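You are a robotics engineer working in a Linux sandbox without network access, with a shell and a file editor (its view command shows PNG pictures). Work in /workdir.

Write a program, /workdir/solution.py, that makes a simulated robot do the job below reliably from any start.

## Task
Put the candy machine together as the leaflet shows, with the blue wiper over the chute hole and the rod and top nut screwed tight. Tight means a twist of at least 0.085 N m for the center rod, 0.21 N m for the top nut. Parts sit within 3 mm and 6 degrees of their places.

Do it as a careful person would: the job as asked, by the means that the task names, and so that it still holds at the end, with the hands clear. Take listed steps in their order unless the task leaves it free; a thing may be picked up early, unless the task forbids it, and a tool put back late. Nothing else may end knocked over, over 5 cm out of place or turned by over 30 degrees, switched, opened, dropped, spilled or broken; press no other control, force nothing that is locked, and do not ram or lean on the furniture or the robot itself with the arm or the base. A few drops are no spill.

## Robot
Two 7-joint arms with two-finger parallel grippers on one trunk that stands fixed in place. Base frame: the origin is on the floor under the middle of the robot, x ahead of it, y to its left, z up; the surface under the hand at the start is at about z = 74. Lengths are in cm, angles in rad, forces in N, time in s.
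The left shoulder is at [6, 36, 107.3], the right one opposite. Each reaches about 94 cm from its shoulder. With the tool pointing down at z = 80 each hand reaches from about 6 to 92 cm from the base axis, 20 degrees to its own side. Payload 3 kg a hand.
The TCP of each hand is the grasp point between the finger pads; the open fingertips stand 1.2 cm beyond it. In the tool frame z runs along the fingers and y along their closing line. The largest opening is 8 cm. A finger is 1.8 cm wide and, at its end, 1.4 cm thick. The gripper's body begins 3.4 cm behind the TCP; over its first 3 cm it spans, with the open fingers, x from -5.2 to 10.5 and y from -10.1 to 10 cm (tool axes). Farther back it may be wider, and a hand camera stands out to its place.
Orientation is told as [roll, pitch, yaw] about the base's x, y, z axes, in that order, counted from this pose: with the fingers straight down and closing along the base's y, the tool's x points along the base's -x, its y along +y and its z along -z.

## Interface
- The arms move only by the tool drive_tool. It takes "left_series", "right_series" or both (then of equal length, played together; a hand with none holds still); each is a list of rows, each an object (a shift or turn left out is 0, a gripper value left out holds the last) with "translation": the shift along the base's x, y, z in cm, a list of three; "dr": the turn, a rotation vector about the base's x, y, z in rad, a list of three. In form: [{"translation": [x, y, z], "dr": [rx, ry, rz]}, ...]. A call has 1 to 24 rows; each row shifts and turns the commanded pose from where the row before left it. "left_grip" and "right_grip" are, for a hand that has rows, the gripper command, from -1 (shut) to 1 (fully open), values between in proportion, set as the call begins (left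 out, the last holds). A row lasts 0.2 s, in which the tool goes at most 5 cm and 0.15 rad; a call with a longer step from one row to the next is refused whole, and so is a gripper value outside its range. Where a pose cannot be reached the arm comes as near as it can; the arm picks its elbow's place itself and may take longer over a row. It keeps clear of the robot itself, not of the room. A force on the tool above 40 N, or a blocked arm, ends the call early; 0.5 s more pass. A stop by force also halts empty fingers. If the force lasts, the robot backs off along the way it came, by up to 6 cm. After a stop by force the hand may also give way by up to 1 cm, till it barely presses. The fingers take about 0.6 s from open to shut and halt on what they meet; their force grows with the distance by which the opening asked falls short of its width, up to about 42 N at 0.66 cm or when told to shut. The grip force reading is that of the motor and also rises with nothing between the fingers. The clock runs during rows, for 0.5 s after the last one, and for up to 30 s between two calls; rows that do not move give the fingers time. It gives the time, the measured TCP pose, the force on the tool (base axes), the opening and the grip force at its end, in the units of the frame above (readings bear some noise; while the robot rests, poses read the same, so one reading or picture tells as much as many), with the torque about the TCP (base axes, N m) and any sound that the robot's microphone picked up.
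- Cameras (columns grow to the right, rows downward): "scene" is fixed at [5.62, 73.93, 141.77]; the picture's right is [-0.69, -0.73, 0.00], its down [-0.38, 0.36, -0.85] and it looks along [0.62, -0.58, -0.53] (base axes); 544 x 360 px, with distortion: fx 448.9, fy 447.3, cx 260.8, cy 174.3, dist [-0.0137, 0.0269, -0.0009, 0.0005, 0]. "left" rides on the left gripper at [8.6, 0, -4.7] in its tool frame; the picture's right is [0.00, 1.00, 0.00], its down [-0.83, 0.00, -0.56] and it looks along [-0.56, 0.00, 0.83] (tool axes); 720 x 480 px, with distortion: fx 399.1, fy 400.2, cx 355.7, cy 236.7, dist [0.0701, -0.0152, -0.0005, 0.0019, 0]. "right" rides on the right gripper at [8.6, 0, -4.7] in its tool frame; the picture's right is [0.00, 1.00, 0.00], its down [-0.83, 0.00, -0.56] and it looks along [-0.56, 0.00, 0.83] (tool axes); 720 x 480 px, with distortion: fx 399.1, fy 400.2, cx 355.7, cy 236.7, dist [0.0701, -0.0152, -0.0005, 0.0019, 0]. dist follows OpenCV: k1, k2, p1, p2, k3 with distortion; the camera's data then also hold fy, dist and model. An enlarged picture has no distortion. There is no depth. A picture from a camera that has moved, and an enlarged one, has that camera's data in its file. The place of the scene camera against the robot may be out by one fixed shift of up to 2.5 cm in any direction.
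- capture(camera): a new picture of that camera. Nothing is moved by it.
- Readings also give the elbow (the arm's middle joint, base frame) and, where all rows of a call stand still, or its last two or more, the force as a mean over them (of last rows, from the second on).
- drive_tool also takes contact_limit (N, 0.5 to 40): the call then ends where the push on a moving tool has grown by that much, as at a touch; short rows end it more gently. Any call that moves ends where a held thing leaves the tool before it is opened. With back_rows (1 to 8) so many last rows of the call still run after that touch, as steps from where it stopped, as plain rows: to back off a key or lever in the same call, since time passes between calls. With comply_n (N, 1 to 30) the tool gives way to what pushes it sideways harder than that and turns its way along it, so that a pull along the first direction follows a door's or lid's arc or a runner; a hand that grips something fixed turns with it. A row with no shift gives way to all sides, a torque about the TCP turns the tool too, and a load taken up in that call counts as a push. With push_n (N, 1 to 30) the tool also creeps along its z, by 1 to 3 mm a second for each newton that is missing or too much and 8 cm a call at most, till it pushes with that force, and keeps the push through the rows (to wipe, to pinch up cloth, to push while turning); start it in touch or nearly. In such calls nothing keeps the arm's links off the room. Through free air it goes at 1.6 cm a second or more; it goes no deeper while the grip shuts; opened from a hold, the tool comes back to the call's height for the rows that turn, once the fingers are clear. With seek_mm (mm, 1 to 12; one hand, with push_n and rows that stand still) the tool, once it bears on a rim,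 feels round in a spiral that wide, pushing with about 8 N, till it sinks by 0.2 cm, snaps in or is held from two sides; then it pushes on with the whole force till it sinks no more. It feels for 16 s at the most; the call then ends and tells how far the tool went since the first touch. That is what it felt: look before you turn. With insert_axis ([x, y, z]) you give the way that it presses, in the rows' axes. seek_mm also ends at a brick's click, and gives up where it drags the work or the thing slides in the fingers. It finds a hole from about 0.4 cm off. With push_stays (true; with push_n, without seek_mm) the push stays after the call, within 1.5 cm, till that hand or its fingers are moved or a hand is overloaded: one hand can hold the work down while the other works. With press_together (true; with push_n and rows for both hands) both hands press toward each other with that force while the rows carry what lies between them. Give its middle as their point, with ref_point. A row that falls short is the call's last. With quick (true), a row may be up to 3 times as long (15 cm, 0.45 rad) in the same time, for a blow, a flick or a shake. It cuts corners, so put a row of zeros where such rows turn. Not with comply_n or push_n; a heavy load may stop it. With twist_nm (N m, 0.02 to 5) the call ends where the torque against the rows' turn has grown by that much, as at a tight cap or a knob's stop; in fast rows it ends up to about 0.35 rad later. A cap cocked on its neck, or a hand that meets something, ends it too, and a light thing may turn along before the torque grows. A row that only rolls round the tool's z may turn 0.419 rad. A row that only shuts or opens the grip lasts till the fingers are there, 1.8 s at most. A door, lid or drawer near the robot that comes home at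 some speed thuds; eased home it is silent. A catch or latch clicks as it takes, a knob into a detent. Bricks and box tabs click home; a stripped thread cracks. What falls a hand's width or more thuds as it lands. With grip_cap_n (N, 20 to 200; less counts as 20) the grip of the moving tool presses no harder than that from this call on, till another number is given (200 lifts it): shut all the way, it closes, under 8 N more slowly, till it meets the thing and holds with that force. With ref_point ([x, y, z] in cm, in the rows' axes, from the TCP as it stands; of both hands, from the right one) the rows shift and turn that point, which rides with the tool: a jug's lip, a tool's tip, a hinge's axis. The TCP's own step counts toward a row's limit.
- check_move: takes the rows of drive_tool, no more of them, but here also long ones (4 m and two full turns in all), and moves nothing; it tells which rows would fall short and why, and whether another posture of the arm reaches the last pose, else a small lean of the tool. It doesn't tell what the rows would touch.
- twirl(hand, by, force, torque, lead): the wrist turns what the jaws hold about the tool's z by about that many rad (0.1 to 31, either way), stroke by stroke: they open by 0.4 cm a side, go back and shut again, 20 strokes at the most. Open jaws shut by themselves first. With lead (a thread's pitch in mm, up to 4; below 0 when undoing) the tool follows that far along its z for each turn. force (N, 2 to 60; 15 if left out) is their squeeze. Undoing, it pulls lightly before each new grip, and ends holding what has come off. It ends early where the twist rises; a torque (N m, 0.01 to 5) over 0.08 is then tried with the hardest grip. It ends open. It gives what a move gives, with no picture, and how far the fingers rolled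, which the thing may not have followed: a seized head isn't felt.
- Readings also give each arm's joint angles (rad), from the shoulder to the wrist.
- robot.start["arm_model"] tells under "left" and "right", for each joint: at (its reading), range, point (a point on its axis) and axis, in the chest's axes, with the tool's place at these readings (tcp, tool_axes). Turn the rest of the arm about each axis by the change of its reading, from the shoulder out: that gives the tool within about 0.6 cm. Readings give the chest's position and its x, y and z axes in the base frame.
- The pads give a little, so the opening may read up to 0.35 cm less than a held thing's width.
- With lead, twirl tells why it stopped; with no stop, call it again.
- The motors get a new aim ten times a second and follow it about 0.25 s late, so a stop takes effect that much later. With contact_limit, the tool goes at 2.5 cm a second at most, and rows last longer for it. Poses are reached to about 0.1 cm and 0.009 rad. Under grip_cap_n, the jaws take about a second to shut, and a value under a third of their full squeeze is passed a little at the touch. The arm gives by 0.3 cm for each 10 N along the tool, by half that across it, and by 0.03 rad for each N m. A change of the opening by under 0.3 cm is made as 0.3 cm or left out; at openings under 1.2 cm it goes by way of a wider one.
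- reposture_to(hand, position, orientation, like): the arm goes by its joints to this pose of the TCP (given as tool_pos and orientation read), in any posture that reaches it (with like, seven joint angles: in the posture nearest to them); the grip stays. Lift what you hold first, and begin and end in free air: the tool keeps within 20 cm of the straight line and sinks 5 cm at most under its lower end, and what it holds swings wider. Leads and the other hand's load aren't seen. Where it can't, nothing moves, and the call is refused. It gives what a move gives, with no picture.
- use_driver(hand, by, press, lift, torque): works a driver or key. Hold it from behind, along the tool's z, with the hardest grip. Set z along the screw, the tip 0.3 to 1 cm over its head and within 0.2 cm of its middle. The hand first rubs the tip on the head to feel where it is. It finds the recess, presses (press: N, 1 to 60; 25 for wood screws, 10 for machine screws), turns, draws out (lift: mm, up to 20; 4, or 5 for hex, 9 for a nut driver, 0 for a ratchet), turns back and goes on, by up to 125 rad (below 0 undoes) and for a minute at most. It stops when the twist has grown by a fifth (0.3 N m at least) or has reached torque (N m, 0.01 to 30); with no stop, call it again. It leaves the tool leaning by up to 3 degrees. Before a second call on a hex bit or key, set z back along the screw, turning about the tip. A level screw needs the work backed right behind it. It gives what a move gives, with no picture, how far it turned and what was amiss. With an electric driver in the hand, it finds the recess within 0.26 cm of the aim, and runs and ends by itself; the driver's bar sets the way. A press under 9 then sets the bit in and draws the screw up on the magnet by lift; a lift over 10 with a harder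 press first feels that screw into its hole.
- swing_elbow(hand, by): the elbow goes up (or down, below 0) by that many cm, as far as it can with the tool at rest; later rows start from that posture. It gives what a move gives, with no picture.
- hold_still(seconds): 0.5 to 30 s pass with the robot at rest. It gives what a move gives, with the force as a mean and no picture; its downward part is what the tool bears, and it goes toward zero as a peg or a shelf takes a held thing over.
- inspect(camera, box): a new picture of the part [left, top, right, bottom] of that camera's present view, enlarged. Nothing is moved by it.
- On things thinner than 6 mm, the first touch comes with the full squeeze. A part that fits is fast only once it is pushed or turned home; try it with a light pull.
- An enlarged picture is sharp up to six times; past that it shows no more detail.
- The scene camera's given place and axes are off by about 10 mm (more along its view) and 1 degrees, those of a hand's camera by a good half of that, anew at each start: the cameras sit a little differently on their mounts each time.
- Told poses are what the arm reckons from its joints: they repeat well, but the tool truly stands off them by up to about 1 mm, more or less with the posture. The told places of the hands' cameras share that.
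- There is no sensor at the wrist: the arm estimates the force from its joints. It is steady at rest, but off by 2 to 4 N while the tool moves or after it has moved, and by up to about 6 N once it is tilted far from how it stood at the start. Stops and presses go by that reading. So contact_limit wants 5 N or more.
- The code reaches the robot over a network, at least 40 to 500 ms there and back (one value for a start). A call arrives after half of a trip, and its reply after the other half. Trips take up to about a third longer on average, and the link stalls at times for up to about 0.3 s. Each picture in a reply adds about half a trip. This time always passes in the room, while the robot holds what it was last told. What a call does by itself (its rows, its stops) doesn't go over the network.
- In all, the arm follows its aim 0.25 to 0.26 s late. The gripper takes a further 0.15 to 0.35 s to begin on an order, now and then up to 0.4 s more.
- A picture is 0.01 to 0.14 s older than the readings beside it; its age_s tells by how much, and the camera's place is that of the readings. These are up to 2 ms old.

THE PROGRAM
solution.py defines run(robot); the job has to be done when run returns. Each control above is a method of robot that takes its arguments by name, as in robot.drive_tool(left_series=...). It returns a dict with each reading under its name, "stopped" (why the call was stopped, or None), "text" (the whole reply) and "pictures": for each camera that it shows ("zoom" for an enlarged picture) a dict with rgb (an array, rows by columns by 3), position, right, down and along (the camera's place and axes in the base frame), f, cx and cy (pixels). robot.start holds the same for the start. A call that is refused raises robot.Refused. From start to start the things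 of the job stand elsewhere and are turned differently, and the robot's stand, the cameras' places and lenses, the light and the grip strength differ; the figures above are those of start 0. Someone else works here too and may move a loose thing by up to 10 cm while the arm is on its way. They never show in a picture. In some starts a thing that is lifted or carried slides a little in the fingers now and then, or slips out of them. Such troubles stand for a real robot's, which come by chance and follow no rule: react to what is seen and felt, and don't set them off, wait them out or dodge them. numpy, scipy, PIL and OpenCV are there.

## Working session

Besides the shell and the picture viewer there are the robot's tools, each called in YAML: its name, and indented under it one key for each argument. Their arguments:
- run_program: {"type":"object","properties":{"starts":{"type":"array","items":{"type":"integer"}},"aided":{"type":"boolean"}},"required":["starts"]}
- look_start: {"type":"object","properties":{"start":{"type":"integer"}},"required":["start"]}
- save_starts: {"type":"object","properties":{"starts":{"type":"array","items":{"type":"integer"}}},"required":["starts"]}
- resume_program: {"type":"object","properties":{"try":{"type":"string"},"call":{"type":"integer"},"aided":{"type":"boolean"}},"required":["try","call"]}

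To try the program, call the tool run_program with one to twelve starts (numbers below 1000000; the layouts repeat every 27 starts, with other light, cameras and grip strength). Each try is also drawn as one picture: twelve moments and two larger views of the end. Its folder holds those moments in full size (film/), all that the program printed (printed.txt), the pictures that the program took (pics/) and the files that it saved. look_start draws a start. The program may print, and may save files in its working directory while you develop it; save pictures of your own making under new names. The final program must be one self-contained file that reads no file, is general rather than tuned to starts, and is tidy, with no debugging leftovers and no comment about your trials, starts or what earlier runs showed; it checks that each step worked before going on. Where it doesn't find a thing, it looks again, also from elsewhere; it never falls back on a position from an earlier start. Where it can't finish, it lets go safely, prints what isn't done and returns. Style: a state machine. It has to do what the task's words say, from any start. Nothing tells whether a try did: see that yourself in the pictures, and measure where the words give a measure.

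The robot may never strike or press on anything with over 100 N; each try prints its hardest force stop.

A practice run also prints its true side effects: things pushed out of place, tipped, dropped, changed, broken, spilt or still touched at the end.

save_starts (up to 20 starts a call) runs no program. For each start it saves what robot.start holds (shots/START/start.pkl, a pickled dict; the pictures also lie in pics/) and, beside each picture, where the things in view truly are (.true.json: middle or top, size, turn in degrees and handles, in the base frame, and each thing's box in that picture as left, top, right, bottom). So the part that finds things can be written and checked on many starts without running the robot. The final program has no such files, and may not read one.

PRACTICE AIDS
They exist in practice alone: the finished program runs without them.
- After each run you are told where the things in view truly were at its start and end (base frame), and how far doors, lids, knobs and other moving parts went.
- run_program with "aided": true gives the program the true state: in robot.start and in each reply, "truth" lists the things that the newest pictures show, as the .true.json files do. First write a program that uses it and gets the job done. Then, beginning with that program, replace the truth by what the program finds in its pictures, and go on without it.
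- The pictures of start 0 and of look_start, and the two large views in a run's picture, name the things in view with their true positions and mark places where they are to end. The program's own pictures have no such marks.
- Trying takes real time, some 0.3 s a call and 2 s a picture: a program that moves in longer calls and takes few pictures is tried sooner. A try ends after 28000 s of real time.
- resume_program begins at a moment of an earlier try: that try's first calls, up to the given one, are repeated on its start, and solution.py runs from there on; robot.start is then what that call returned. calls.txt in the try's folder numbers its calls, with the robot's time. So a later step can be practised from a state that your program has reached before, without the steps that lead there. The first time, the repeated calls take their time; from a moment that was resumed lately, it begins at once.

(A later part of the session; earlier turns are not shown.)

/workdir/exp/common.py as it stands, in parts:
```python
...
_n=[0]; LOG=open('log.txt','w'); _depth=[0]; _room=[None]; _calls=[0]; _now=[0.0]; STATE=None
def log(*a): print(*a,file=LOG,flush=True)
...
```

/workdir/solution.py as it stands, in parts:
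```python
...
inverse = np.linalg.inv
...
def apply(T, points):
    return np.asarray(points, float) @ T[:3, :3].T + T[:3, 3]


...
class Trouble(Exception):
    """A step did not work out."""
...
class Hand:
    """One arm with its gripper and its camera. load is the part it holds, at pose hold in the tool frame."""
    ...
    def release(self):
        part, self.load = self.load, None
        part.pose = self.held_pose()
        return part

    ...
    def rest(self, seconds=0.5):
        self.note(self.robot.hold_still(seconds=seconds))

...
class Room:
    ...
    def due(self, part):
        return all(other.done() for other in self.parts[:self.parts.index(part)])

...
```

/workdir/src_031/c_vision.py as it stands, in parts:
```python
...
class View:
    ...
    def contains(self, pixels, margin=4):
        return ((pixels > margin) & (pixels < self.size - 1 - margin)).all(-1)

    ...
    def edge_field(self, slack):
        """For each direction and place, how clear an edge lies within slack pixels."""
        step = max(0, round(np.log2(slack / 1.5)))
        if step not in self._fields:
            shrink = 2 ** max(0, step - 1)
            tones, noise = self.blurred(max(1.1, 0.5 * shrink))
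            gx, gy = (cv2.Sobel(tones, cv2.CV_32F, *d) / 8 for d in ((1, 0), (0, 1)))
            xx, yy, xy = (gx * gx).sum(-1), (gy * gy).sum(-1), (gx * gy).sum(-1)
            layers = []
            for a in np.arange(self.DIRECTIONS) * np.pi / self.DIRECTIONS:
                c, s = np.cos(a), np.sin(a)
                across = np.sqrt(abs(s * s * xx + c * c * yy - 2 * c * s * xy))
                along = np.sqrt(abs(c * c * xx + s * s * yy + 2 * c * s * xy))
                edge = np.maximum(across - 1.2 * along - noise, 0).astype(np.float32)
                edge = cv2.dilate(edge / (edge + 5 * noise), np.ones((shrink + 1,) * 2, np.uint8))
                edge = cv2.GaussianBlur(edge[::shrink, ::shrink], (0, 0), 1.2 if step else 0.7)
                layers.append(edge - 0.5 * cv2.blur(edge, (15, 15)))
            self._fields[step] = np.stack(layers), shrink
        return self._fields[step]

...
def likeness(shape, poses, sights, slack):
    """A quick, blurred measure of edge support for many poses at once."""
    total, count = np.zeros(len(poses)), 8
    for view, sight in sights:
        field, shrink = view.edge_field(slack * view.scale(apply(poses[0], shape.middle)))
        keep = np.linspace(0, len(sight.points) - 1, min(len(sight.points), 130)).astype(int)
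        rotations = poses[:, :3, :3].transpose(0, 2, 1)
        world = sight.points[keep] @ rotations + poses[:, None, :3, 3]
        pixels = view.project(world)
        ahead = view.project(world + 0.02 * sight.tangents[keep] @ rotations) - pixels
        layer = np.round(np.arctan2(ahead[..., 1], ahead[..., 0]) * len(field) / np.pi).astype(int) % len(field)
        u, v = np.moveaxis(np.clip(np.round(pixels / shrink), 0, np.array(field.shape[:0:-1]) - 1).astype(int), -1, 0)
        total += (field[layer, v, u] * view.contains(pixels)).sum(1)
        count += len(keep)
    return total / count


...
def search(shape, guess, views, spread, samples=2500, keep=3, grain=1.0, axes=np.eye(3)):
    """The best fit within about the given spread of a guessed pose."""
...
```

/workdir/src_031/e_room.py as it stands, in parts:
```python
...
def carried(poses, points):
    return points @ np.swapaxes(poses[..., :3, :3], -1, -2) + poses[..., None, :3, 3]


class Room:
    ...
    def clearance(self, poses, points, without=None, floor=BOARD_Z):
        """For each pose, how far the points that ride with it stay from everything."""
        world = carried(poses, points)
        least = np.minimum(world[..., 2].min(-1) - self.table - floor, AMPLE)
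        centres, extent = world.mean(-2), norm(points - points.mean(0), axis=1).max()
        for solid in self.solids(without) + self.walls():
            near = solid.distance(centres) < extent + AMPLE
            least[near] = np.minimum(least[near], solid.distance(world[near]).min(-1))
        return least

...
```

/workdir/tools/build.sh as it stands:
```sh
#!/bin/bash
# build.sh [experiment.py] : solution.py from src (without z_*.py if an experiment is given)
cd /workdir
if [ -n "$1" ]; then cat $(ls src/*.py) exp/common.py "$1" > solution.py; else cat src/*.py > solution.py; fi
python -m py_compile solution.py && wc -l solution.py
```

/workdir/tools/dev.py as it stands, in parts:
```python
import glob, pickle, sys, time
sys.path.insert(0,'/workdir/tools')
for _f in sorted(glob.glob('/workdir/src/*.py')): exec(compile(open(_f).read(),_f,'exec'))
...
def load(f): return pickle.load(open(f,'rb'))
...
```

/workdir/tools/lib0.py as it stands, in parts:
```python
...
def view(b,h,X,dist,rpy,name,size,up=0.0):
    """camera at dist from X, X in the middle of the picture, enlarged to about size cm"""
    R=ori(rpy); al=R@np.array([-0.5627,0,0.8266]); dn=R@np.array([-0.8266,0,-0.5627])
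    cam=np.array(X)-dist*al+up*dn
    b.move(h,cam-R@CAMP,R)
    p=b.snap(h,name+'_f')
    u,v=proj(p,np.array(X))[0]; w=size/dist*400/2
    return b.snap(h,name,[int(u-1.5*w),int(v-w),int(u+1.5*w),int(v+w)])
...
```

```bash
cd /workdir; sed -n 141,160p exp/common.py | cut -c1-200; cat > exp/inject2.py <<'E'
_drive2=Hand.drive; _todo={}; _rng=[None]; _watch=[None,None]
_TN=dict(gear='drive gear',wheel='portion wheel',wiper='wiper',rod='center rod',globe='globe',lid='globe lid',nut='top nut',dish='catch dish')
PLAN=lambda rng:{str(n):('near' if rng.random()<0.65 else 'far') for n in rng.choice(list(_TN),4,replace=False)}
def drive(self,path,**k):
    if _rng[0] is None:
        s=self.robot.start; _rng[0]=np.random.default_rng(int(abs(s['pictures']['left']['f']*1000+s['pictures']['right']['cx']*100)))
        _todo.update(PLAN(_rng[0])); log('INJECT plan',_todo)
    part,room=self.load,_room[0]
    if part and _todo.get(part.name) and room.due(part) and self.side+'_grip' not in k and 'push_n' not in k:
        fast='contact_limit' not in k
        for i,T in enumerate(path):
            x,y,z=apply(inverse(room.machine),(T@self.hold)[:3,3]); d=np.hypot(x-part.seat[0,3],y)
            if _todo[part.name]=='far': p=0.15*fast*(d>14 and z>7)+0.5*(d<=14)
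            else: p=(d<=14)*(0.16 if fast else 0.04 if part.name=='globe' else 0.1)*(z>part.gate+0.3)
            if _rng[0].random()<p:
                _todo[part.name]=None
                if i and _drive2(self,path[:i],**k): return 'stopped'
                self.load=None
                _drive2(self,path[i:i+4],**{self.side+'_grip':min(2*(self.width+0.5)/8-1,1)},**k)
                self.load=part; self.release(); log('INJECT drop',part.name,np.round([x,y,z],1)); _watch[:]=part.name,None
                self.rest(1.5); _seen(self.robot.capture(camera='scene'))
                raise Trouble(f'the {part.name} slipped out of the fingers (injected)')
    return _drive2(self,path,**k)
Hand.drive=drive
def _seen(r):
    for t in r.get('truth') or []:
        if _watch[0] and t['name']==_TN[_watch[0]]:
            s=f"{apply(inverse(_room[0].machine),t['centre']).round(1)} tilt {t.get('tilt')}"
            if _watch[1] is None: log('INJECT truth',_watch[0],s,t['centre'],'view',_n[0]+1)
            _watch[1]=s
    return r
def picture(self,box=None):
    if box is None: return _seen(self.robot.capture(camera=self.side))['pictures'][self.side]
    return _seen(self.robot.inspect(camera=self.side,box=[int(e) for e in box]))['pictures']['zoom']
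Hand.picture=picture
E
tools/build.sh exp/inject2.py; python -c "import ast;ast.parse(open('solution.py').read())"; python - <<'E'
import pickle,glob
d=pickle.load(open(sorted(glob.glob('/workdir/runs/024_*/drop*.pkl'))[0],'rb')); print(str(d['truth'])[:300])
E
grep -n "truth" exp/drops.py | cut -c1-250
```

```text
    for o,d in zip(_objs(job),S['objs']): vars(o).update({k:_rich(v,job,S['views']) for k,v in d.items()})
    _calls[0]=S['calls']+1; _n[0]=S['n']
    for h in job.worker.hands: h.note(r)
    return job,State[S['state']]
def run(robot):
    robot=Counting(robot)
    if STATE is None:
        s=robot.start; pickle.dump({k:v for k,v in s.items() if k not in('pictures','truth')}|dict(pictures={c:{k:v for k,v in p.items() if k!='rgb'} for c,p in s['pictures'].items()}),open('start.sta
        Job(robot).run()
    else:
        job,state=resume(robot); pickle.dump(robot.start,open('start.state','wb')); job.run(state)
    log('END t',_now[0],'calls',_calls[0])
2448 solution.py
{'name': 'top nut', 'centre': [64.8, -4.4, 76.0], 'size': [2.8, 2.7, 2.3], 'yaw': 162.0, 'tilt': 0, 'foot_top_z': [74.9, 77.2]}
4:    pickle.dump({k:v for k,v in s.items() if k not in('pictures','truth')}|dict(pictures={c:{k:v for k,v in p.items() if k!='rgb'} for c,p in s['pictures'].items()}),open('start.state','wb'))
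9:            t=robot.capture(camera=cam).get('truth',[]); t=t['things'] if isinstance(t,dict) else t
33:            pickle.dump(dict(name=name,truth=t,wide=[v.n for v in vs],close=[v.n for v in cv]),open(f'drop{cv[0].n:03d}.pkl','wb'))
```

```bash
cd /workdir; python - <<'E'
s=open('exp/inject2.py').read()
s=s.replace("    for t in r.get('truth') or []:","    T=r.get('truth') or []\n    for t in T['things'] if isinstance(T,dict) else T:")
open('exp/inject2.py','w').write(s)
E
tools/build.sh exp/inject2.py; python -c "import ast;ast.parse(open('solution.py').read())"; df -h /workdir | tail -1; du -sh runs
```

```text
2449 solution.py
/dev/vda        252G  5.4G   76G   7% /
3.6G	runs
```

run_program:
  starts: [200,201,202,203,204,205,206,207,208,209,210,211]
  aided: true

```text
start 200: the program ran to its end; ended at 843 s after 369 calls; force stops 0; side effects: none; picture: runs/032_start200/film.png
truly, at the start (base frame, cm): drive gear middle [78.0, -18.7, 76.0], turned -59.0 degrees; portion wheel middle [60.9, -13.2, 76.1], turned -11.0 degrees; wiper middle [58.6, -30.4, 75.6], turned -168.0 degrees; globe middle [61.6, 40.8, 80.5], turned -152.0 degrees; globe lid middle [79.7, 28.0, 75.6], turned -108.0 degrees; catch dish middle [71.3, 27.5, 75.9], turned -97.0 degrees; center rod middle [70.8, -26.7, 80.3], turned -7.0 degrees; top nut middle [69.6, -3.9, 76.0], turned -65.0 degrees; candy machine base middle [70.8, 10.2, 80.5], turned -90.0 degrees; candy machine handle middle [74.0, 3.4, 78.1], turned to -720.0 degrees (shut -720.0, open 720.0); wheel board middle [67.1, -15.2, 75.1], turned -97.0 degrees; globe board middle [69.4, 36.9, 74.4], turned -91.0 degrees; candy machine leaflet middle [94.6, 10.1, 87.3], turned -90.0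 degrees
truly, at the end (base frame, cm): drive gear middle [83.2, -7.5, 75.7], turned 15.0 degrees; portion wheel middle [60.9, -13.2, 76.1], turned -11.0 degrees; wiper middle [58.6, -30.4, 75.6], turned -168.0 degrees; globe middle [61.6, 40.8, 80.5], turned -152.0 degrees; globe lid middle [79.7, 28.0, 75.6], turned -108.0 degrees; catch dish middle [71.3, 27.5, 75.9], turned -97.0 degrees; center rod middle [70.8, -26.7, 80.3], turned -7.0 degrees; top nut middle [69.6, -3.9, 76.0], turned -65.0 degrees; globe board middle [69.4, 36.9, 74.4], turned -91.0 degrees
truly, parts that move: candy machine handle turns from -720 (shut) to 720 (open) degrees: -720 at the start, -720 to -720 on the way, -720 at the end
fit: the gear slipped out of the fingers (injected)
bring_out: no grasp suits the gear
bring_out: no grasp suits the gear
bring_out: no grasp suits the gear
bring_out: no grasp suits the gear
bring_out: no grasp suits the gear
bring_out: no grasp suits the gear
not done: the gear is not in its place
not done: the wheel is not in its place
not done: the wiper is not in its place
not done: the rod is not in its place
not done: the globe is not in its place
not done: the lid is not in its place
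not done: the nut is not in its place
not done: the dish is not in its place

start 201: the program ran to its end; ended at 4299 s after 1689 calls; force stops 0; side effects: candy globe on the floor; picture: runs/032_start201/film.png
truly, at the start (base frame, cm): drive gear middle [59.0, -21.3, 76.2], turned 88.0 degrees; portion wheel middle [77.6, -5.7, 76.1], turned -78.0 degrees; wiper middle [73.0, -20.8, 75.8], turned 47.0 degrees; globe middle [60.7, 52.7, 80.5], turned -173.0 degrees; globe lid middle [74.6, 30.9, 75.7], turned -147.0 degrees; catch dish middle [60.8, 24.5, 75.9], turned 130.0 degrees; center rod middle [74.5, -28.0, 80.3], turned 0.0 degrees; top nut middle [64.4, -5.0, 76.0], turned 163.0 degrees; candy machine base middle [70.8, 10.2, 80.5], turned -90.0 degrees; candy machine handle middle [74.0, 3.4, 78.1], turned to -720.0 degrees (shut -720.0, open 720.0); globe board middle [65.6, 37.7, 74.4], turned -90.0 degrees; candy machine leaflet middle [94.7, 8.0, 87.3], turned -91.0 degrees; wheel board middle [69.6, -16.9, 75.1], turned -90.0 degrees
truly, at the end (base frame, cm): portion wheel middle [74.0, 10.2, 83.0], turned 30.0 degrees; wiper middle [72.4, 10.3, 85.1], turned -90.0 degrees; globe middle [40.4, 64.2, 5.6], turned -84.0 degrees; globe lid middle [74.6, 30.9, 75.7], turned -147.0 degrees; catch dish middle [60.8, 24.5, 75.9], turned 130.0 degrees; center rod middle [74.0, 10.2, 91.5], turned 116.0 degrees; top nut middle [64.4, -5.0, 76.0], turned 163.0 degrees; globe board middle [65.6, 37.7, 74.4], turned -90.0 degrees
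truly, parts that move: candy machine handle turns from -720 (shut) to 720 (open) degrees: -720 at the start, -720 to -716.1 on the way, -716.1 at the end
fit: the gear slipped out of the fingers (injected)
pick: the wheel is no longer where it was
fit: the wheel slipped out of the fingers (injected)
fit: the wiper slipped out of the fingers (injected)
fit: the globe slipped out of the fingers (injected)
find: the globe is nowhere to be seen
find: the globe is nowhere to be seen
find: the globe is nowhere to be seen
find: the globe is nowhere to be seen
find: the globe is nowhere to be seen
find: the globe is nowhere to be seen
not done: the globe is not in its place
not done: the lid is not in its place
not done: the nut is not in its place
not done: the dish is not in its place

start 202: the program ran to its end; ended at 2530 s after 1027 calls; force stops 0; side effects: none; picture: runs/032_start202/film.png
truly, at the start (base frame, cm): drive gear middle [68.5, -9.8, 76.3], turned -94.0 degrees; portion wheel middle [81.6, -8.0, 76.1], turned -129.0 degrees; wiper middle [65.1, -21.9, 75.5], turned -146.0 degrees; globe middle [86.6, 48.6, 80.3], turned 46.0 degrees; globe lid middle [73.9, 32.7, 75.7], turned -110.0 degrees; catch dish middle [65.0, 21.9, 75.5], turned 3.0 degrees; center rod middle [81.4, -25.1, 80.3], turned -2.0 degrees; top nut middle [83.9, -18.0, 76.0], turned 11.0 degrees; wheel board middle [76.7, -14.0, 75.1], turned -92.0 degrees; candy machine base middle [75.8, 10.2, 80.5], turned -90.0 degrees; candy machine handle middle [79.0, 3.4, 78.1], turned to -720.0 degrees (shut -720.0, open 720.0); globe board middle [75.5, 38.1, 74.4], turned -87.0 degrees
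truly, at the end (base frame, cm): portion wheel middle [79.1, 10.1, 83.0], turned 90.0 degrees; wiper middle [77.5, 10.2, 85.1], turned -91.0 degrees; globe middle [79.0, 10.2, 89.2], turned -100.0 degrees; globe lid middle [79.0, 10.2, 95.0], turned 104.0 degrees; catch dish middle [69.5, 10.1, 76.0], turned 147.0 degrees; center rod middle [79.0, 10.2, 91.5], turned 89.0 degrees; top nut middle [79.0, 10.2, 96.9], turned -30.0 degrees; globe board middle [75.5, 38.1, 74.4], turned -87.0 degrees
truly, parts that move: candy machine handle turns from -720 (shut) to 720 (open) degrees: -720 at the start, -720 to -720 on the way, -720 at the end
fit: the gear slipped out of the fingers (injected)
pick: the gear slipped out of the fingers
fit: the wheel slipped out of the fingers (injected)
fit: the wiper slipped out of the fingers (injected)
fit: the globe slipped out of the fingers (injected)

start 203: the program ran to its end; ended at 1550 s after 733 calls; force stops 0; side effects: none; picture: runs/032_start203/film.png
truly, at the start (base frame, cm): drive gear middle [58.5, -17.8, 75.4], turned 171.0 degrees; portion wheel middle [62.3, -5.1, 76.0], turned 160.0 degrees; wiper middle [61.7, -27.5, 75.6], turned 114.0 degrees; globe middle [72.9, 49.8, 80.5], turned -85.0 degrees; globe lid middle [74.5, 25.7, 75.7], turned 125.0 degrees; catch dish middle [58.5, 28.4, 75.6], turned 105.0 degrees; center rod middle [77.4, -27.7, 80.3], turned -2.0 degrees; top nut middle [79.8, -14.4, 76.0], turned 135.0 degrees; candy machine base middle [70.8, 10.2, 80.5], turned -90.0 degrees; candy machine handle middle [74.0, 3.4, 78.1], turned to -720.0 degrees (shut -720.0, open 720.0); globe board middle [71.1, 38.1, 74.4], turned -99.0 degrees; candy machine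 leaflet middle [94.6, 10.2, 87.3], turned -90.0 degrees
truly, at the end (base frame, cm): drive gear middle [72.4, 7.5, 83.7], turned 121.0 degrees; portion wheel middle [62.3, -5.1, 76.0], turned 160.0 degrees; wiper middle [61.7, -27.5, 75.6], turned 114.0 degrees; globe middle [72.9, 49.8, 80.5], turned -85.0 degrees; globe lid middle [74.5, 25.7, 75.7], turned 125.0 degrees; catch dish middle [58.5, 28.4, 75.6], turned 105.0 degrees; center rod middle [77.4, -27.7, 80.3], turned -2.0 degrees; top nut middle [79.8, -14.4, 76.0], turned 135.0 degrees; globe board middle [71.1, 38.1, 74.4], turned -99.0 degrees
truly, parts that move: candy machine handle turns from -720 (shut) to 720 (open) degrees: -720 at the start, -720 to -720 on the way, -720 at the end
pick: the gear is no longer where it was
fit: the gear slipped out of the fingers (injected)
find: the gear is nowhere to be seen
find: the gear is nowhere to be seen
find: the gear is nowhere to be seen
find: the gear is nowhere to be seen
find: the gear is nowhere to be seen
not done: the gear is not in its place
not done: the wheel is not in its place
not done: the wiper is not in its place
not done: the rod is not in its place
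not done: the globe is not in its place
not done: the lid is not in its place
not done: the nut is not in its place
not done: the dish is not in its place

start 204: the program ran to its end; ended at 2531 s after 1061 calls; force stops 0; side effects: candy gear on the floor; picture: runs/032_start204/film.png
truly, at the start (base frame, cm): drive gear middle [58.0, -11.6, 75.9], turned 85.0 degrees; portion wheel middle [68.6, -14.0, 76.1], turned 175.0 degrees; wiper middle [66.1, -24.2, 75.8], turned -13.0 degrees; globe middle [76.5, 49.6, 80.4], turned 3.0 degrees; globe lid middle [74.1, 24.3, 75.7], turned 13.0 degrees; catch dish middle [61.1, 18.6, 75.5], turned -64.0 degrees; center rod middle [73.7, -33.3, 80.3], turned -3.0 degrees; top nut middle [78.0, -37.5, 76.0], turned -92.0 degrees; globe board middle [72.6, 32.9, 74.4], turned -90.0 degrees; candy machine base middle [70.8, 5.2, 80.5], turned -90.0 degrees; wheel board middle [69.3, -22.0, 75.1], turned -93.0 degrees; candy machine handle middle [74.0, -1.6, 78.1], turned to -720.0 degrees (shut -720.0, open 720.0); candy machine leaflet middle [94.6, 5.2, 87.3], turned -90.0 degrees
truly, at the end (base frame, cm): portion wheel middle [68.6, -14.0, 76.1], turned 175.0 degrees; wiper middle [66.1, -24.2, 75.8], turned -13.0 degrees; globe middle [76.5, 49.6, 80.4], turned 3.0 degrees; globe lid middle [74.1, 24.3, 75.7], turned 13.0 degrees; catch dish middle [61.1, 18.6, 75.5], turned -64.0 degrees; center rod middle [73.7, -33.3, 80.3], turned -3.0 degrees; top nut middle [78.0, -37.5, 76.0], turned -92.0 degrees; globe board middle [72.6, 32.9, 74.4], turned -90.0 degrees; wheel board middle [69.3, -22.0, 75.1], turned -93.0 degrees
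truly, parts that move: candy machine handle turns from -720 (shut) to 720 (open) degrees: -720 at the start, -720 to -720 on the way, -720 at the end
fit: the gear slipped out of the fingers (injected)
find: the gear is nowhere to be seen
find: the gear is nowhere to be seen
find: the gear is nowhere to be seen
find: the gear is nowhere to be seen
find: the gear is nowhere to be seen
find: the gear is nowhere to be seen
not done: the gear is not in its place
not done: the wheel is not in its place
not done: the wiper is not in its place
not done: the rod is not in its place
not done: the globe is not in its place
not done: the lid is not in its place
not done: the nut is not in its place
not done: the dish is not in its place

start 205: the program ran to its end; ended at 1373 s after 765 calls; force stops 0; side effects: none; picture: runs/032_start205/film.png
truly, at the start (base frame, cm): drive gear middle [63.7, -24.4, 76.0], turned 50.0 degrees; portion wheel middle [66.3, -8.9, 76.1], turned -174.0 degrees; wiper middle [64.6, -36.4, 75.8], turned -123.0 degrees; globe middle [79.4, 46.2, 80.5], turned -167.0 degrees; globe lid middle [83.1, 25.0, 75.7], turned -147.0 degrees; catch dish middle [65.5, 24.7, 75.6], turned 82.0 degrees; center rod middle [79.7, -33.2, 80.3], turned -2.0 degrees; top nut middle [84.7, -28.6, 76.0], turned 24.0 degrees; candy machine base middle [75.8, 5.2, 80.5], turned -90.0 degrees; globe board middle [75.8, 36.8, 74.4], turned -87.0 degrees; candy machine handle middle [79.0, -1.6, 78.1], turned to -720.0 degrees (shut -720.0, open 720.0); wheel board middle [75.1, -22.0, 75.1], turned -92.0 degrees; candy machine leaflet middle [99.5, 12.7, 87.3], turned -88.0 degrees
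truly, at the end (base frame, cm): drive gear middle [76.8, 6.3, 83.7], turned 63.0 degrees; portion wheel middle [66.3, -8.9, 76.1], turned -174.0 degrees; wiper middle [64.6, -36.4, 75.8], turned -123.0 degrees; globe middle [79.4, 46.2, 80.5], turned -167.0 degrees; globe lid middle [83.1, 25.0, 75.7], turned -147.0 degrees; catch dish middle [65.5, 24.7, 75.6], turned 82.0 degrees; center rod middle [79.7, -33.2, 80.3], turned -2.0 degrees; top nut middle [84.7, -28.6, 76.0], turned 24.0 degrees; globe board middle [75.8, 36.8, 74.4], turned -87.0 degrees
truly, parts that move: candy machine handle turns from -720 (shut) to 720 (open) degrees: -720 at the start, -720 to -720 on the way, -720 at the end
fit: the gear slipped out of the fingers (injected)
find: the gear is nowhere to be seen
find: the gear is nowhere to be seen
find: the gear is nowhere to be seen
find: the gear is nowhere to be seen
find: the gear is nowhere to be seen
find: the gear is nowhere to be seen
not done: the gear is not in its place
not done: the wheel is not in its place
not done: the wiper is not in its place
not done: the rod is not in its place
not done: the globe is not in its place
not done: the lid is not in its place
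not done: the nut is not in its place
not done: the dish is not in its place

start 206: the program ran to its end; ended at 1524 s after 693 calls; force stops 0; side effects: none; picture: runs/032_start206/film.png
truly, at the start (base frame, cm): drive gear middle [61.9, -23.9, 76.1], turned 80.0 degrees; portion wheel middle [72.9, -15.2, 76.1], turned 158.0 degrees; wiper middle [63.6, -36.2, 75.8], turned -100.0 degrees; globe middle [69.7, 44.6, 80.5], turned 51.0 degrees; globe lid middle [77.4, 27.8, 75.7], turned -36.0 degrees; catch dish middle [62.9, 25.1, 75.9], turned 175.0 degrees; center rod middle [77.7, -35.8, 80.3], turned -1.0 degrees; top nut middle [78.6, -31.2, 76.0], turned 98.0 degrees; candy machine base middle [70.8, 5.2, 80.5], turned -90.0 degrees; candy machine handle middle [74.0, -1.6, 78.1], turned to -720.0 degrees (shut -720.0, open 720.0); globe board middle [68.1, 30.8, 74.4], turned -98.0 degrees; wheel board middle [72.8, -24.7, 75.1], turned -91.0 degrees
truly, at the end (base frame, cm): drive gear middle [72.0, 5.3, 83.3], turned 79.0 degrees; portion wheel middle [72.9, -15.2, 76.1], turned 158.0 degrees; wiper middle [63.6, -36.2, 75.8], turned -100.0 degrees; globe middle [69.7, 44.6, 80.5], turned 51.0 degrees; globe lid middle [77.4, 27.8, 75.7], turned -36.0 degrees; catch dish middle [62.9, 25.1, 75.9], turned 175.0 degrees; center rod middle [77.7, -35.8, 80.3], turned -1.0 degrees; top nut middle [78.6, -31.2, 76.0], turned 98.0 degrees; globe board middle [68.1, 30.8, 74.4], turned -98.0 degrees; wheel board middle [72.8, -24.7, 75.1], turned -91.0 degrees
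truly, parts that move: candy machine handle turns from -720 (shut) to 720 (open) degrees: -720 at the start, -720 to -720 on the way, -720 at the end
fit: the gear slipped out of the fingers (injected)
find: the gear is nowhere to be seen
find: the gear is nowhere to be seen
find: the gear is nowhere to be seen
find: the gear is nowhere to be seen
find: the gear is nowhere to be seen
find: the gear is nowhere to be seen
not done: the gear is not in its place
not done: the wheel is not in its place
not done: the wiper is not in its place
not done: the rod is not in its place
not done: the globe is not in its place
not done: the lid is not in its place
not done: the nut is not in its place
not done: the dish is not in its place

start 207: the program did not end by itself; ended at 257 s after 209 calls; force stops 0; side effects: candy gear on the floor; picture: runs/032_start207/film.png
truly, at the start (base frame, cm): drive gear middle [62.1, -9.3, 76.3], turned -65.0 degrees; portion wheel middle [73.3, -6.8, 76.1], turned -50.0 degrees; wiper middle [81.3, -29.7, 75.6], turned -178.0 degrees; globe middle [71.9, 47.0, 80.5], turned -91.0 degrees; globe lid middle [69.0, 29.5, 75.7], turned -129.0 degrees; catch dish middle [60.0, 45.5, 75.9], turned -172.0 degrees; center rod middle [74.8, -27.3, 80.3], turned 0.0 degrees; top nut middle [78.4, -21.9, 76.0], turned -12.0 degrees; wheel board middle [69.8, -16.3, 75.1], turned -90.0 degrees; candy machine base middle [70.8, 10.2, 80.5], turned -90.0 degrees; candy machine handle middle [74.0, 3.4, 78.1], turned to -720.0 degrees (shut -720.0, open 720.0); globe board middle [66.0, 40.8, 74.4], turned -96.0 degrees
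truly, at the end (base frame, cm): portion wheel middle [73.3, -6.8, 76.1], turned -50.0 degrees; wiper middle [81.3, -29.7, 75.6], turned -178.0 degrees; globe middle [71.9, 47.0, 80.5], turned -91.0 degrees; globe lid middle [69.0, 29.5, 75.7], turned -129.0 degrees; catch dish middle [60.0, 45.5, 75.9], turned -172.0 degrees; center rod middle [74.8, -27.3, 80.3], turned 0.0 degrees; top nut middle [78.4, -21.9, 76.0], turned -12.0 degrees; globe board middle [66.0, 40.8, 74.4], turned -96.0 degrees
truly, parts that move: candy machine handle turns from -720 (shut) to 720 (open) degrees: -720 at the start, -720 to -717 on the way, -717 at the end
fit: the gear slipped out of the fingers (injected)

start 208: the program ran to its end; ended at 4912 s after 1687 calls; force stops 0; side effects: none; picture: runs/032_start208/film.png
truly, at the start (base frame, cm): drive gear middle [81.2, -22.4, 76.3], turned -20.0 degrees; portion wheel middle [72.9, -10.7, 76.1], turned 132.0 degrees; wiper middle [66.2, -25.6, 75.8], turned -81.0 degrees; globe middle [77.7, 52.8, 80.3], turned -80.0 degrees; globe lid middle [72.0, 31.6, 75.7], turned -56.0 degrees; catch dish middle [59.0, 39.7, 75.8], turned 179.0 degrees; center rod middle [77.5, -29.4, 80.3], turned 3.0 degrees; top nut middle [58.5, -6.6, 75.1], turned -160.0 degrees; candy machine base middle [70.8, 10.2, 80.5], turned -90.0 degrees; candy machine handle middle [74.0, 3.4, 78.1], turned to -720.0 degrees (shut -720.0, open 720.0); wheel board middle [71.9, -18.6, 75.1], turned -87.0 degrees; globe board middle [69.3, 38.2, 74.4], turned -100.0 degrees
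truly, at the end (base frame, cm): portion wheel middle [74.0, 10.2, 83.0], turned -152.0 degrees; wiper middle [72.5, 10.1, 85.1], turned -89.0 degrees; globe middle [93.6, 35.6, 79.6], turned -133.0 degrees; globe lid middle [72.0, 31.6, 75.7], turned -56.0 degrees; catch dish middle [59.0, 39.7, 75.8], turned 179.0 degrees; center rod middle [74.0, 10.1, 91.5], turned 133.0 degrees; top nut middle [58.5, -6.6, 75.1], turned -160.0 degrees; globe board middle [69.3, 38.2, 74.4], turned -100.0 degrees
truly, parts that move: candy machine handle turns from -720 (shut) to 720 (open) degrees: -720 at the start, -720 to -720 on the way, -720 at the end
fit: the gear slipped out of the fingers (injected)
fit: the wheel slipped out of the fingers (injected)
pick: the fingers missed the wiper
fit: the wiper slipped out of the fingers (injected)
fit: the globe slipped out of the fingers (injected)
find: the globe is nowhere to be seen
find: the globe is nowhere to be seen
find: the globe is nowhere to be seen
find: the globe is nowhere to be seen
find: the globe is nowhere to be seen
find: the globe is nowhere to be seen
not done: the globe is not in its place
not done: the lid is not in its place
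not done: the nut is not in its place
not done: the dish is not in its place

start 209: the program ran to its end; ended at 2132 s after 867 calls; force stops 0; side effects: none; picture: runs/032_start209/film.png
truly, at the start (base frame, cm): drive gear middle [58.8, -6.6, 75.4], turned -143.0 degrees; portion wheel middle [78.5, -11.3, 76.1], turned 177.0 degrees; wiper middle [59.7, -35.7, 75.8], turned -102.0 degrees; globe middle [62.8, 39.3, 80.5], turned -7.0 degrees; globe lid middle [81.2, 35.4, 75.3], turned -163.0 degrees; catch dish middle [61.1, 19.6, 75.9], turned -14.0 degrees; center rod middle [74.8, -34.3, 80.3], turned -4.0 degrees; top nut middle [80.1, -25.1, 76.0], turned -179.0 degrees; candy machine base middle [70.8, 5.2, 80.5], turned -90.0 degrees; candy machine handle middle [74.0, -1.6, 78.1], turned to -720.0 degrees (shut -720.0, open 720.0); globe board middle [69.4, 31.4, 74.4], turned -94.0 degrees; wheel board middle [70.5, -23.0, 75.1], turned -94.0 degrees
truly, at the end (base frame, cm): drive gear middle [74.0, 5.2, 82.4], turned -93.0 degrees; portion wheel middle [74.0, 5.1, 83.0], turned -155.0 degrees; wiper middle [72.5, 5.3, 85.1], turned -90.0 degrees; globe middle [74.0, 5.2, 89.2], turned -168.0 degrees; globe lid middle [74.0, 5.2, 95.0], turned -132.0 degrees; catch dish middle [64.7, 5.3, 76.0], turned -19.0 degrees; center rod middle [74.0, 5.2, 91.5], turned 132.0 degrees; top nut middle [74.0, 5.2, 96.9], turned 83.0 degrees; globe board middle [69.4, 31.4, 74.4], turned -94.0 degrees; wheel board middle [70.5, -23.0, 75.1], turned -94.0 degrees
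truly, parts that move: candy machine handle turns from -720 (shut) to 720 (open) degrees: -720 at the start, -720 to -720 on the way, -720 at the end
fit: the gear slipped out of the fingers (injected)
fit: the wheel slipped out of the fingers (injected)
fit: the wiper slipped out of the fingers (injected)
fit: the globe slipped out of the fingers (injected)

start 210: the program ran to its end; ended at 1180 s after 697 calls; force stops 0; side effects: none; picture: runs/032_start210/film.png
truly, at the start (base frame, cm): drive gear middle [59.7, -15.6, 76.2], turned -177.0 degrees; portion wheel middle [70.6, -6.7, 76.1], turned -28.0 degrees; wiper middle [80.5, -17.9, 75.7], turned -97.0 degrees; globe middle [68.4, 49.7, 80.5], turned 81.0 degrees; globe lid middle [78.2, 34.6, 75.7], turned -9.0 degrees; catch dish middle [67.3, 25.7, 75.9], turned -109.0 degrees; center rod middle [73.6, -27.6, 80.3], turned -9.0 degrees; top nut middle [66.5, -28.6, 76.0], turned -41.0 degrees; candy machine base middle [70.8, 10.2, 80.5], turned -90.0 degrees; globe board middle [72.5, 40.0, 74.4], turned -88.0 degrees; wheel board middle [70.3, -16.0, 75.1], turned -99.0 degrees; candy machine handle middle [74.0, 3.4, 78.1], turned to -720.0 degrees (shut -720.0, open 720.0); candy machine leaflet middle [94.6, 10.2, 87.3], turned -90.0 degrees
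truly, at the end (base frame, cm): drive gear middle [74.0, 10.2, 82.4], turned -30.0 degrees; portion wheel middle [73.9, 10.3, 83.0], turned 30.0 degrees; wiper middle [90.4, -14.9, 74.9], turned -29.0 degrees; globe middle [68.4, 49.7, 80.5], turned 81.0 degrees; globe lid middle [78.2, 34.6, 75.7], turned -9.0 degrees; catch dish middle [67.3, 25.7, 75.9], turned -109.0 degrees; center rod middle [73.6, -27.6, 80.3], turned -9.0 degrees; top nut middle [66.5, -28.6, 76.0], turned -41.0 degrees; globe board middle [72.5, 40.0, 74.4], turned -88.0 degrees
truly, parts that move: candy machine handle turns from -720 (shut) to 720 (open) degrees: -720 at the start, -720 to -717.6 on the way, -717.6 at the end
fit: the gear slipped out of the fingers (injected)
pass_over: the gear slipped out of the fingers
pick: the wheel is no longer where it was
fit: the wheel slipped out of the fingers (injected)
pick: the wiper slipped out of the fingers
fit: the wiper slipped out of the fingers (injected)
bring_out: no grasp suits the wiper
bring_out: no grasp suits the wiper
bring_out: no grasp suits the wiper
bring_out: no grasp suits the wiper
bring_out: no grasp suits the wiper
not done: the wiper is not in its place
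not done: the rod is not in its place
not done: the globe is not in its place
not done: the lid is not in its place
not done: the nut is not in its place
not done: the dish is not in its place

start 211: the program ran to its end; ended at 1156 s after 488 calls; force stops 0; side effects: none; picture: runs/032_start211/film.png
truly, at the start (base frame, cm): drive gear middle [63.8, -23.8, 76.1], turned -7.0 degrees; portion wheel middle [76.6, -18.5, 76.1], turned 129.0 degrees; wiper middle [63.5, -41.0, 75.5], turned 121.0 degrees; globe middle [71.8, 37.8, 80.5], turned 51.0 degrees; globe lid middle [82.5, 18.6, 75.7], turned 21.0 degrees; catch dish middle [66.7, 18.1, 75.7], turned 158.0 degrees; center rod middle [79.8, -37.3, 80.3], turned 0.0 degrees; top nut middle [86.8, -45.8, 75.1], turned 82.0 degrees
truly, at the end (base frame, cm): drive gear middle [79.0, 0.3, 82.4], turned 30.0 degrees; portion wheel middle [73.7, -16.9, 76.1], turned 147.0 degrees; wiper middle [63.5, -41.0, 75.5], turned 121.0 degrees; globe middle [71.8, 37.8, 80.5], turned 51.0 degrees; globe lid middle [82.5, 18.6, 75.7], turned 21.0 degrees; catch dish middle [66.7, 18.1, 75.7], turned 158.0 degrees; center rod middle [79.8, -37.3, 80.3], turned 0.0 degrees; top nut middle [86.8, -45.8, 75.1], turned 82.0 degrees; wheel board middle [74.8, -26.3, 75.1], turned -90.0 degrees; globe board middle [76.6, 31.9, 74.4], turned -86.0 degrees
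truly, parts that move: candy machine handle turns from -720 (shut) to 720 (open) degrees: -720 at the start, -720 to -719.7 on the way, -719.7 at the end
fit: the gear slipped out of the fingers (injected)
fit: the wheel slipped out of the fingers (injected)
bring_out: no grasp suits the wheel
bring_out: no grasp suits the wheel
bring_out: no grasp suits the wheel
bring_out: no grasp suits the wheel
bring_out: no grasp suits the wheel
bring_out: no grasp suits the wheel
not done: the wheel is not in its place
not done: the wiper is not in its place
not done: the rod is not in its place
not done: the globe is not in its place
not done: the lid is not in its place
not done: the nut is not in its place
not done: the dish is not in its place
```

```bash
cd /workdir; for d in runs/032_*; do echo "== $d"; grep INJECT $d/log.txt | cut -c8-150 | tr '\n' ';' ; echo; done; tail -5 runs/032_start207/log.txt | cut -c1-200; tail -5 runs/032_start207/printed.txt; tail -3 runs/032_start207/calls.txt | cut -c1-200; ls runs/032_start207 | grep -v "^[vfks][0-9]"
```

```text
== runs/032_start200
plan {'globe': 'far', 'wiper': 'far', 'gear': 'near', 'wheel': 'near'};drop gear [-1.4 10.8 15.9];truth gear [-9.1 17.7  1.7] tilt 122 [83.2, -7.5, 75.7] view 27;
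== runs/032_start201
plan {'globe': 'far', 'wiper': 'far', 'gear': 'near', 'wheel': 'near'};drop gear [ 8.7  6.5 16.2];truth gear [1.8 9.  1.6] tilt 124 [72.3, 1.2, 75.7] view 27;drop wheel [ 0.8  5.9 15.9];truth wheel [ 2.9 12.   3.7] tilt 25 [71.2, -1.8, 77.8] view 56;drop wiper [ 2.  30.1 10. ];truth wiper [ 0.8 31.6  1.7] tilt 0 [73.6, -21.4, 75.8] view 81;drop globe [ 17.1 -41.3  16.5];truth globe [ 33.3 -54.2 -68.5] tilt 180 [40.4, 64.2, 5.6] view 110;
== runs/032_start202
plan {'globe': 'far', 'wiper': 'far', 'gear': 'near', 'wheel': 'near'};drop gear [ 4.6  8.9 15.5];truth gear [ 5.3 10.   2.5] tilt 0 [73.6, 0.2, 76.3] view 27;drop wheel [-1.9  5.4 16.6];truth wheel [ 0.6 28.7  3. ] tilt 14 [78.3, -18.5, 77.1] view 58;drop wiper [14.7 32.   8.9];truth wiper [16.  29.6  0.9] tilt 0 [62.8, -19.2, 74.9] view 77;drop globe [  4.8 -36.6  14.5];truth globe [ 10.3 -33.1   6.5] tilt 0 [68.8, 43.3, 80.5] view 106;
== runs/032_start203
plan {'globe': 'far', 'wiper': 'far', 'gear': 'near', 'wheel': 'near'};drop gear [ 1.4  2.3 16.7];truth gear [1.7 2.6 9.9] tilt 43 [72.4, 7.5, 83.7] view 35;
== runs/032_start204
plan {'globe': 'far', 'wiper': 'far', 'gear': 'near', 'wheel': 'near'};drop gear [ 6.3  6.4 15.9];truth gear [ 65.   44.1 -72.2] tilt 124 [9.1, -38.9, 1.7] view 27;
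== runs/032_start205
plan {'globe': 'far', 'wiper': 'far', 'gear': 'near', 'wheel': 'near'};drop gear [ 4.6 -2.  17. ];truth gear [ 2.2 -1.1  9.6] tilt 67 [76.8, 6.3, 83.7] view 27;
== runs/032_start206
plan {'globe': 'far', 'wiper': 'far', 'gear': 'near', 'wheel': 'near'};drop gear [ 4.6 -2.1 17. ];truth gear [ 2.  -0.2  9.3] tilt 94 [72.0, 5.3, 83.3] view 27;
== runs/032_start207
plan {'globe': 'far', 'wiper': 'far', 'gear': 'near', 'wheel': 'near'};drop gear [ 6.   9.7 15.3];truth gear [ 90.9  51.4 -72.5] tilt 0 [-16.4, -42.1, 1.4] view 29;
== runs/032_start208
plan {'globe': 'far', 'wiper': 'far', 'gear': 'near', 'wheel': 'near'};drop gear [ 0.  0. 17.];truth gear [ 0.  -0.   8.4] tilt 0 [74.0, 10.2, 82.4] view 27;drop wheel [-0.  -0.  14.5];truth wheel [-0.  -0.   8.9] tilt 0 [74.0, 10.2, 83.0] view 37;drop wiper [ 2.1 30.8  9.9];truth wiper [ 3.4 31.3  1.8] tilt 0 [70.9, -21.1, 75.8] view 52;drop globe [ -4.1 -42.4  20.5];truth globe [-19.9 -25.3   5.5] tilt 128 [93.6, 35.6, 79.6] view 81;
== runs/032_start209
plan {'globe': 'far', 'wiper': 'far', 'gear': 'near', 'wheel': 'near'};drop gear [ 8.9  6.8 15. ];truth gear [8.9 6.9 1.5] tilt 0 [65.1, -1.7, 75.4] view 27;drop wheel [ 0.   0.  11.1];truth wheel [0.  0.1 9. ] tilt 0 [74.0, 5.1, 83.0] view 49;drop wiper [12.6 42.2  9.9];truth wiper [13.9 41.9  1.8] tilt 0 [60.0, -36.7, 75.8] view 56;drop globe [ 12.1 -33.4  20.1];truth globe [ 10.1 -33.    6.5] tilt 0 [65.0, 38.5, 80.5] view 85;
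== runs/032_start210
plan {'globe': 'far', 'wiper': 'far', 'gear': 'near', 'wheel': 'near'};drop gear [ 4.4  8.9 16.2];truth gear [14.7 17.5  1.8] tilt 124 [59.4, -7.3, 75.7] view 27;drop wheel [-0.   0.1 14.9];truth wheel [ 0.1 -0.   9. ] tilt 0 [73.9, 10.3, 83.0] view 78;drop wiper [-6.5 26.1 15. ];truth wiper [-16.2  25.4   0.9] tilt 180 [90.4, -14.9, 74.9] view 93;
== runs/032_start211
plan {'globe': 'far', 'wiper': 'far', 'gear': 'near', 'wheel': 'near'};drop gear [ 5.   6.8 16.2];truth gear [16.4 10.1  1.8] tilt 124 [62.7, -9.9, 75.7] view 27;drop wheel [ 0.6  4.4 16.1];truth wheel [ 5.3 17.1  2. ] tilt 180 [73.7, -16.9, 76.1] view 48;
    r go True [ 59.  -34.  115.3] lean 6 yaw 25 off 0.07 swing 0 j=[-0.  -0.   0.1  1.9 -0.   1.4 -0.4]
    l drive9  c203 t=252 at [47.6  54.98 93.97] w=4.13 g=0 F=[-1.8  0.2  0.3] M=[-0.06 -0.2  -0.18] e=3 off [ 0.04  0.03 -0.03]  
    l go True [47.6 54.9 94. ] lean 4 yaw 30 off 0.06 swing 0 j=[-0.2 -0.  -0.2  2.5  0.   0.8  0.1]
    l drive14  c207 t=256 at [54.23 52.8  93.96] w=4.13 g=0 F=[-2.2 -0.3  2.3] M=[-0.12 -0.17 -0.07] e=3 off [ 0.   -0.01 -0.04]  
    l go True [54.2 52.8 94. ] lean 4 yaw 120 off 0.04 swing 1 j=[-0.2  0.1 -0.2  2.3  0.1  0.7  1.6]
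fit: the gear slipped out of the fingers (injected)
207 256.1 s drive_tool
208 257.2 s hold_still
209 257.2 s inspect
calls.txt
film
film.png
log.txt
pics
printed.txt
solution.py
start.state
```

```bash
cd /workdir; python - <<'E'
import pickle
for n in (200,201,202):
    s=pickle.load(open(f'/workdir/runs/032_start{n}/start.state','rb')); print({k:s['pictures']['left'][k] for k in ('f','cx','cy')},s['pictures']['right']['cx'])
E
grep -n "==\|recognise\|search" runs/032_start207/log.txt | tail -8 | cut -c1-160; ls -la --time-style=full-iso runs/032_start207/ | tail -4; free -m; nproc; cat /sys/fs/cgroup/memory.max 2>/dev/null; dmesg 2>/dev/null | tail -5
```

```text
{'f': 399.1, 'cx': 355.7, 'cy': 236.7} 355.7
{'f': 399.1, 'cx': 355.7, 'cy': 236.7} 355.7
{'f': 399.1, 'cx': 355.7, 'cy': 236.7} 355.7
113:== CHOOSE  call 148 t=171
114:== PICK gear call 148 t=171
132:  search gear v[28] s=0.83 [62.146 -9.28  80.361] lean 0.3@-116 yaw -35.0 d [-0.055 -0.044 -0.015] r [ 0.  -0.2 -0. ] (1.0s)
133:== FIT gear call 164 t=201
141:== RECOVER gear call 169 t=207
146:== LOCATE gear call 171 t=211
151:  search machine v[30] s=0.72 [73.916 10.137 73.942] lean 0.2@48 yaw 180.0 d [-0.023 -0.045 -0.004] r [-0.2  0.2 -0.6] (1.5s)
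155:== FIND gear call 181 t=222
-rw-r--r--  1 agent agent  479155 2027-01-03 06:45:21.665830564 +0000 v034.pkl
-rw-r--r--  1 agent agent  475017 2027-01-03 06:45:25.650143143 +0000 v035.pkl
-rw-r--r--  1 agent agent  484304 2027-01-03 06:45:34.118301012 +0000 v036.pkl
-rw-r--r--  1 agent agent  485009 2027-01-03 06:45:37.147759360 +0000 v037.pkl
               total        used        free      shared  buff/cache   available
Mem:            3984         347        3669          13         184        3637
Swap:              0           0           0
2
```

```bash
cd /workdir; cat > tools/slips.py <<'E'
import re,glob,sys
import numpy as np
runs=0;carries=0;out=[]
for run in sorted(glob.glob('/workdir/runs/'+(sys.argv[1] if len(sys.argv)>1 else '0[23]*')+'_*')):
    try: L=open(run+'/log.txt').read().split('\n')
    except: continue
    if not any(l.startswith('== FIT') for l in L): continue
    runs+=1; carries+=sum(l.startswith(' > pick') for l in L)
    for i,l in enumerate(L):
        if l.startswith('=='): st=l.split()[1]
        if l.startswith('!! TROUBLE') and 'slipped' in l and 'inject' not in l:
            name=l.split()[3]
            at=next((re.search(r'at \[([^]]*)\]',x)[1] for x in L[i:i+12] if ' at [' in x),'?')
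            rec=next((x for x in L[i:] if x.startswith('== CHOOSE') or x.startswith('== FINISH')),'')
            j=L.index(rec,i) if rec else len(L)
            f=[x for x in L[i:j] if 'recognise' in x or '<lambda>' in x and name in x]
            print(run[-13:],st,name,'hand',np.array(at.split(),float).round(0) if at!='?' else at,'->',re.sub(r'v\[.*?\] ','',f[-1])[12:75] if f else '')
print(runs,'runs',carries,'picks')
E
python tools/slips.py
```

```text
s/022_start27 PICK gear hand [ 59. -19.  79.] -> gear s=0.89 [ 57.584 -18.535  74.618] lean 15.1@-178 yaw -18.6 
s/022_start27 SET_DOWN nut hand [57.  5. 90.] -> 
s/022_start35 FIT gear hand [ 55. -20. 106.] -> 
s/022_start43 FIT wiper hand [ 71. -19.  91.] -> wiper s=0.90 [ 65.31  -25.74   75.017] lean 13.2@179 yaw 163.0 
s/025_start26 FIT wheel hand [ 75. -10.  90.] -> wheel s=0.94 [ 75.209 -10.575  74.859] lean 0.0@34 yaw -9.9  (1
s/025_start26 FIT globe hand [ 73.  33. 109.] -> globe s=0.99 [75.787 36.834 74.942] lean 0.1@-83 yaw 2.1  (2.6s
/031_start105 FIT gear hand [76. -4. 91.] -> nut s=0.96 [ 62.429 -19.351  74.787] lean 2.7@-67 yaw -4.6  (34
/031_start105 SET_DOWN wiper hand [ 73. -17.  92.] -> wiper s=0.91 [ 80.735 -18.655  74.114] lean 11.4@-44 yaw 86.0  
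/031_start106 FIT globe hand [74. 45. 99.] -> globe s=1.07 [73.989 45.247 74.813] lean 0.1@34 yaw -0.3  (5.3s
/031_start106 PICK globe hand [75. 45. 92.] -> globe s=1.05 [73.774 43.774 74.84 ] lean 0.1@-96 yaw 0.5  (5.5s
031_start5006 PICK wheel hand [ 61. -13.  79.] -> wheel s=0.95 [ 60.767 -13.098  74.963] lean 0.2@65 yaw 19.0  (4
s/031_start86 FIT wiper hand [72. -1. 93.] -> wiper s=0.91 [65.229 -3.187 74.203] lean 12.5@84 yaw -141.2  (5
s/031_start86 FIT dish hand [64.  5. 78.] -> dish s=0.94 [60.617  2.809 74.517] lean 16.8@-142 yaw 7.8  (1.7
s/031_start99 FIT wiper hand [76. -2. 92.] -> wiper s=0.90 [77.378 -5.79  74.867] lean 1.6@-3 yaw 153.6  (6.1
/032_start202 PICK gear hand [72. -0. 83.] -> gear s=0.85 [73.635 -0.124 74.797] lean 0.6@64 yaw 29.2  (2.3s)
/032_start210 PASS_OVER gear hand [ 59.  18. 106.] -> lid s=0.96 [78.177 34.646 74.882] lean 0.0@-34 yaw -4.2  (1.3s)
/032_start210 PICK wiper hand [ 82. -18.  82.] -> wiper s=0.91 [ 81.883 -19.002  74.376] lean 16.0@-6 yaw 135.8  
42 runs 346 picks
```

```bash
cd /workdir; python - <<'E'
import sys; sys.path.insert(0,'/workdir/tools'); from ed import *
sub('c_vision.py','self._fields[step] = np.stack(layers), shrink','self._fields[step] = np.stack(layers, dtype=np.float16), shrink')
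sub('c_vision.py','total += (field[layer, v, u] * view.contains(pixels)).sum(1)','total += (field[layer, v, u] * view.contains(pixels)).sum(1, dtype=float)')
sub('e_room.py','''        world = carried(poses, points)
        least''','''        if poses[..., 0, 0].size > BATCH:
            flat = poses.reshape(-1, 4, 4)
            return np.concatenate([self.clearance(flat[first:first + BATCH], points, without, floor)
                                   for first in range(0, len(flat), BATCH)]).reshape(poses.shape[:-2])
        world = carried(poses, points)
        least''')
sub('c_vision.py','''    total, count = np.zeros(len(poses)), 8
''','''    if len(poses) > BATCH:
        return np.concatenate([likeness(shape, some, sights, slack) for some in np.array_split(poses, 2)])
    total, count = np.zeros(len(poses)), 8
''') if False else None
E
grep -n "^[A-Z_]* = " src/a_geometry.py; python -c "import numpy,sys;print(numpy.__version__,sys.version)"; sed -n 17,220p src/a_geometry.py | grep -n "def \|class " 
```

```text
18:UP = np.array([0.0, 0.0, 1.0])
2.3.5 3.13.15 (main, Aug  5 2026, 12:25:43) [GCC 15.3.0]
10:def unit(v):
14:def dot(a, b):
18:def turn(vector):
22:def turn_of(matrix):
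26:def turn_onto(a, b):
32:def pose(position=(0, 0, 0), rotation=np.eye(3)):
38:def spin(angle):
42:def lift(height):
46:def apply(T, points):
50:def shifted(poses, by):
56:def heading(angle):
60:def bearing(v):
64:def wrap(angle, period=2 * np.pi):
68:def angle_between(a, b):
72:def lean_of(T):
77:def levelled(T, height=0.0):
82:def polygon(radius, corners, phase=0.0, centre=(0, 0)):
87:def box(x0, x1, y0, y1):
93:class Region:
97:    def __init__(self, outline):
104:    def holds(self, a, b):
111:class Shape:
114:    def __init__(self, radius, height, profile=None, spacing=0.2, keyed=False):
124:    def prism(self, outline, z0, z1, solid=True):
128:    def _edge(self, points, tangents):
132:    def _steps(self, length):
136:    def line(self, a, b):
141:    def outline(self, corners, z):
145:    def uprights(self, corners, z0, z1):
149:    def rim(self, r, z, centre=(0, 0), span=(-np.pi, np.pi)):
154:    def flank(self, *profile):
160:    def bulge(self, radius, half_height, centre, z0, z1):
164:    def edges(self, eye):
187:    def holds(self, points):
194:    def hides(self, points, eye, start=0.0):
```

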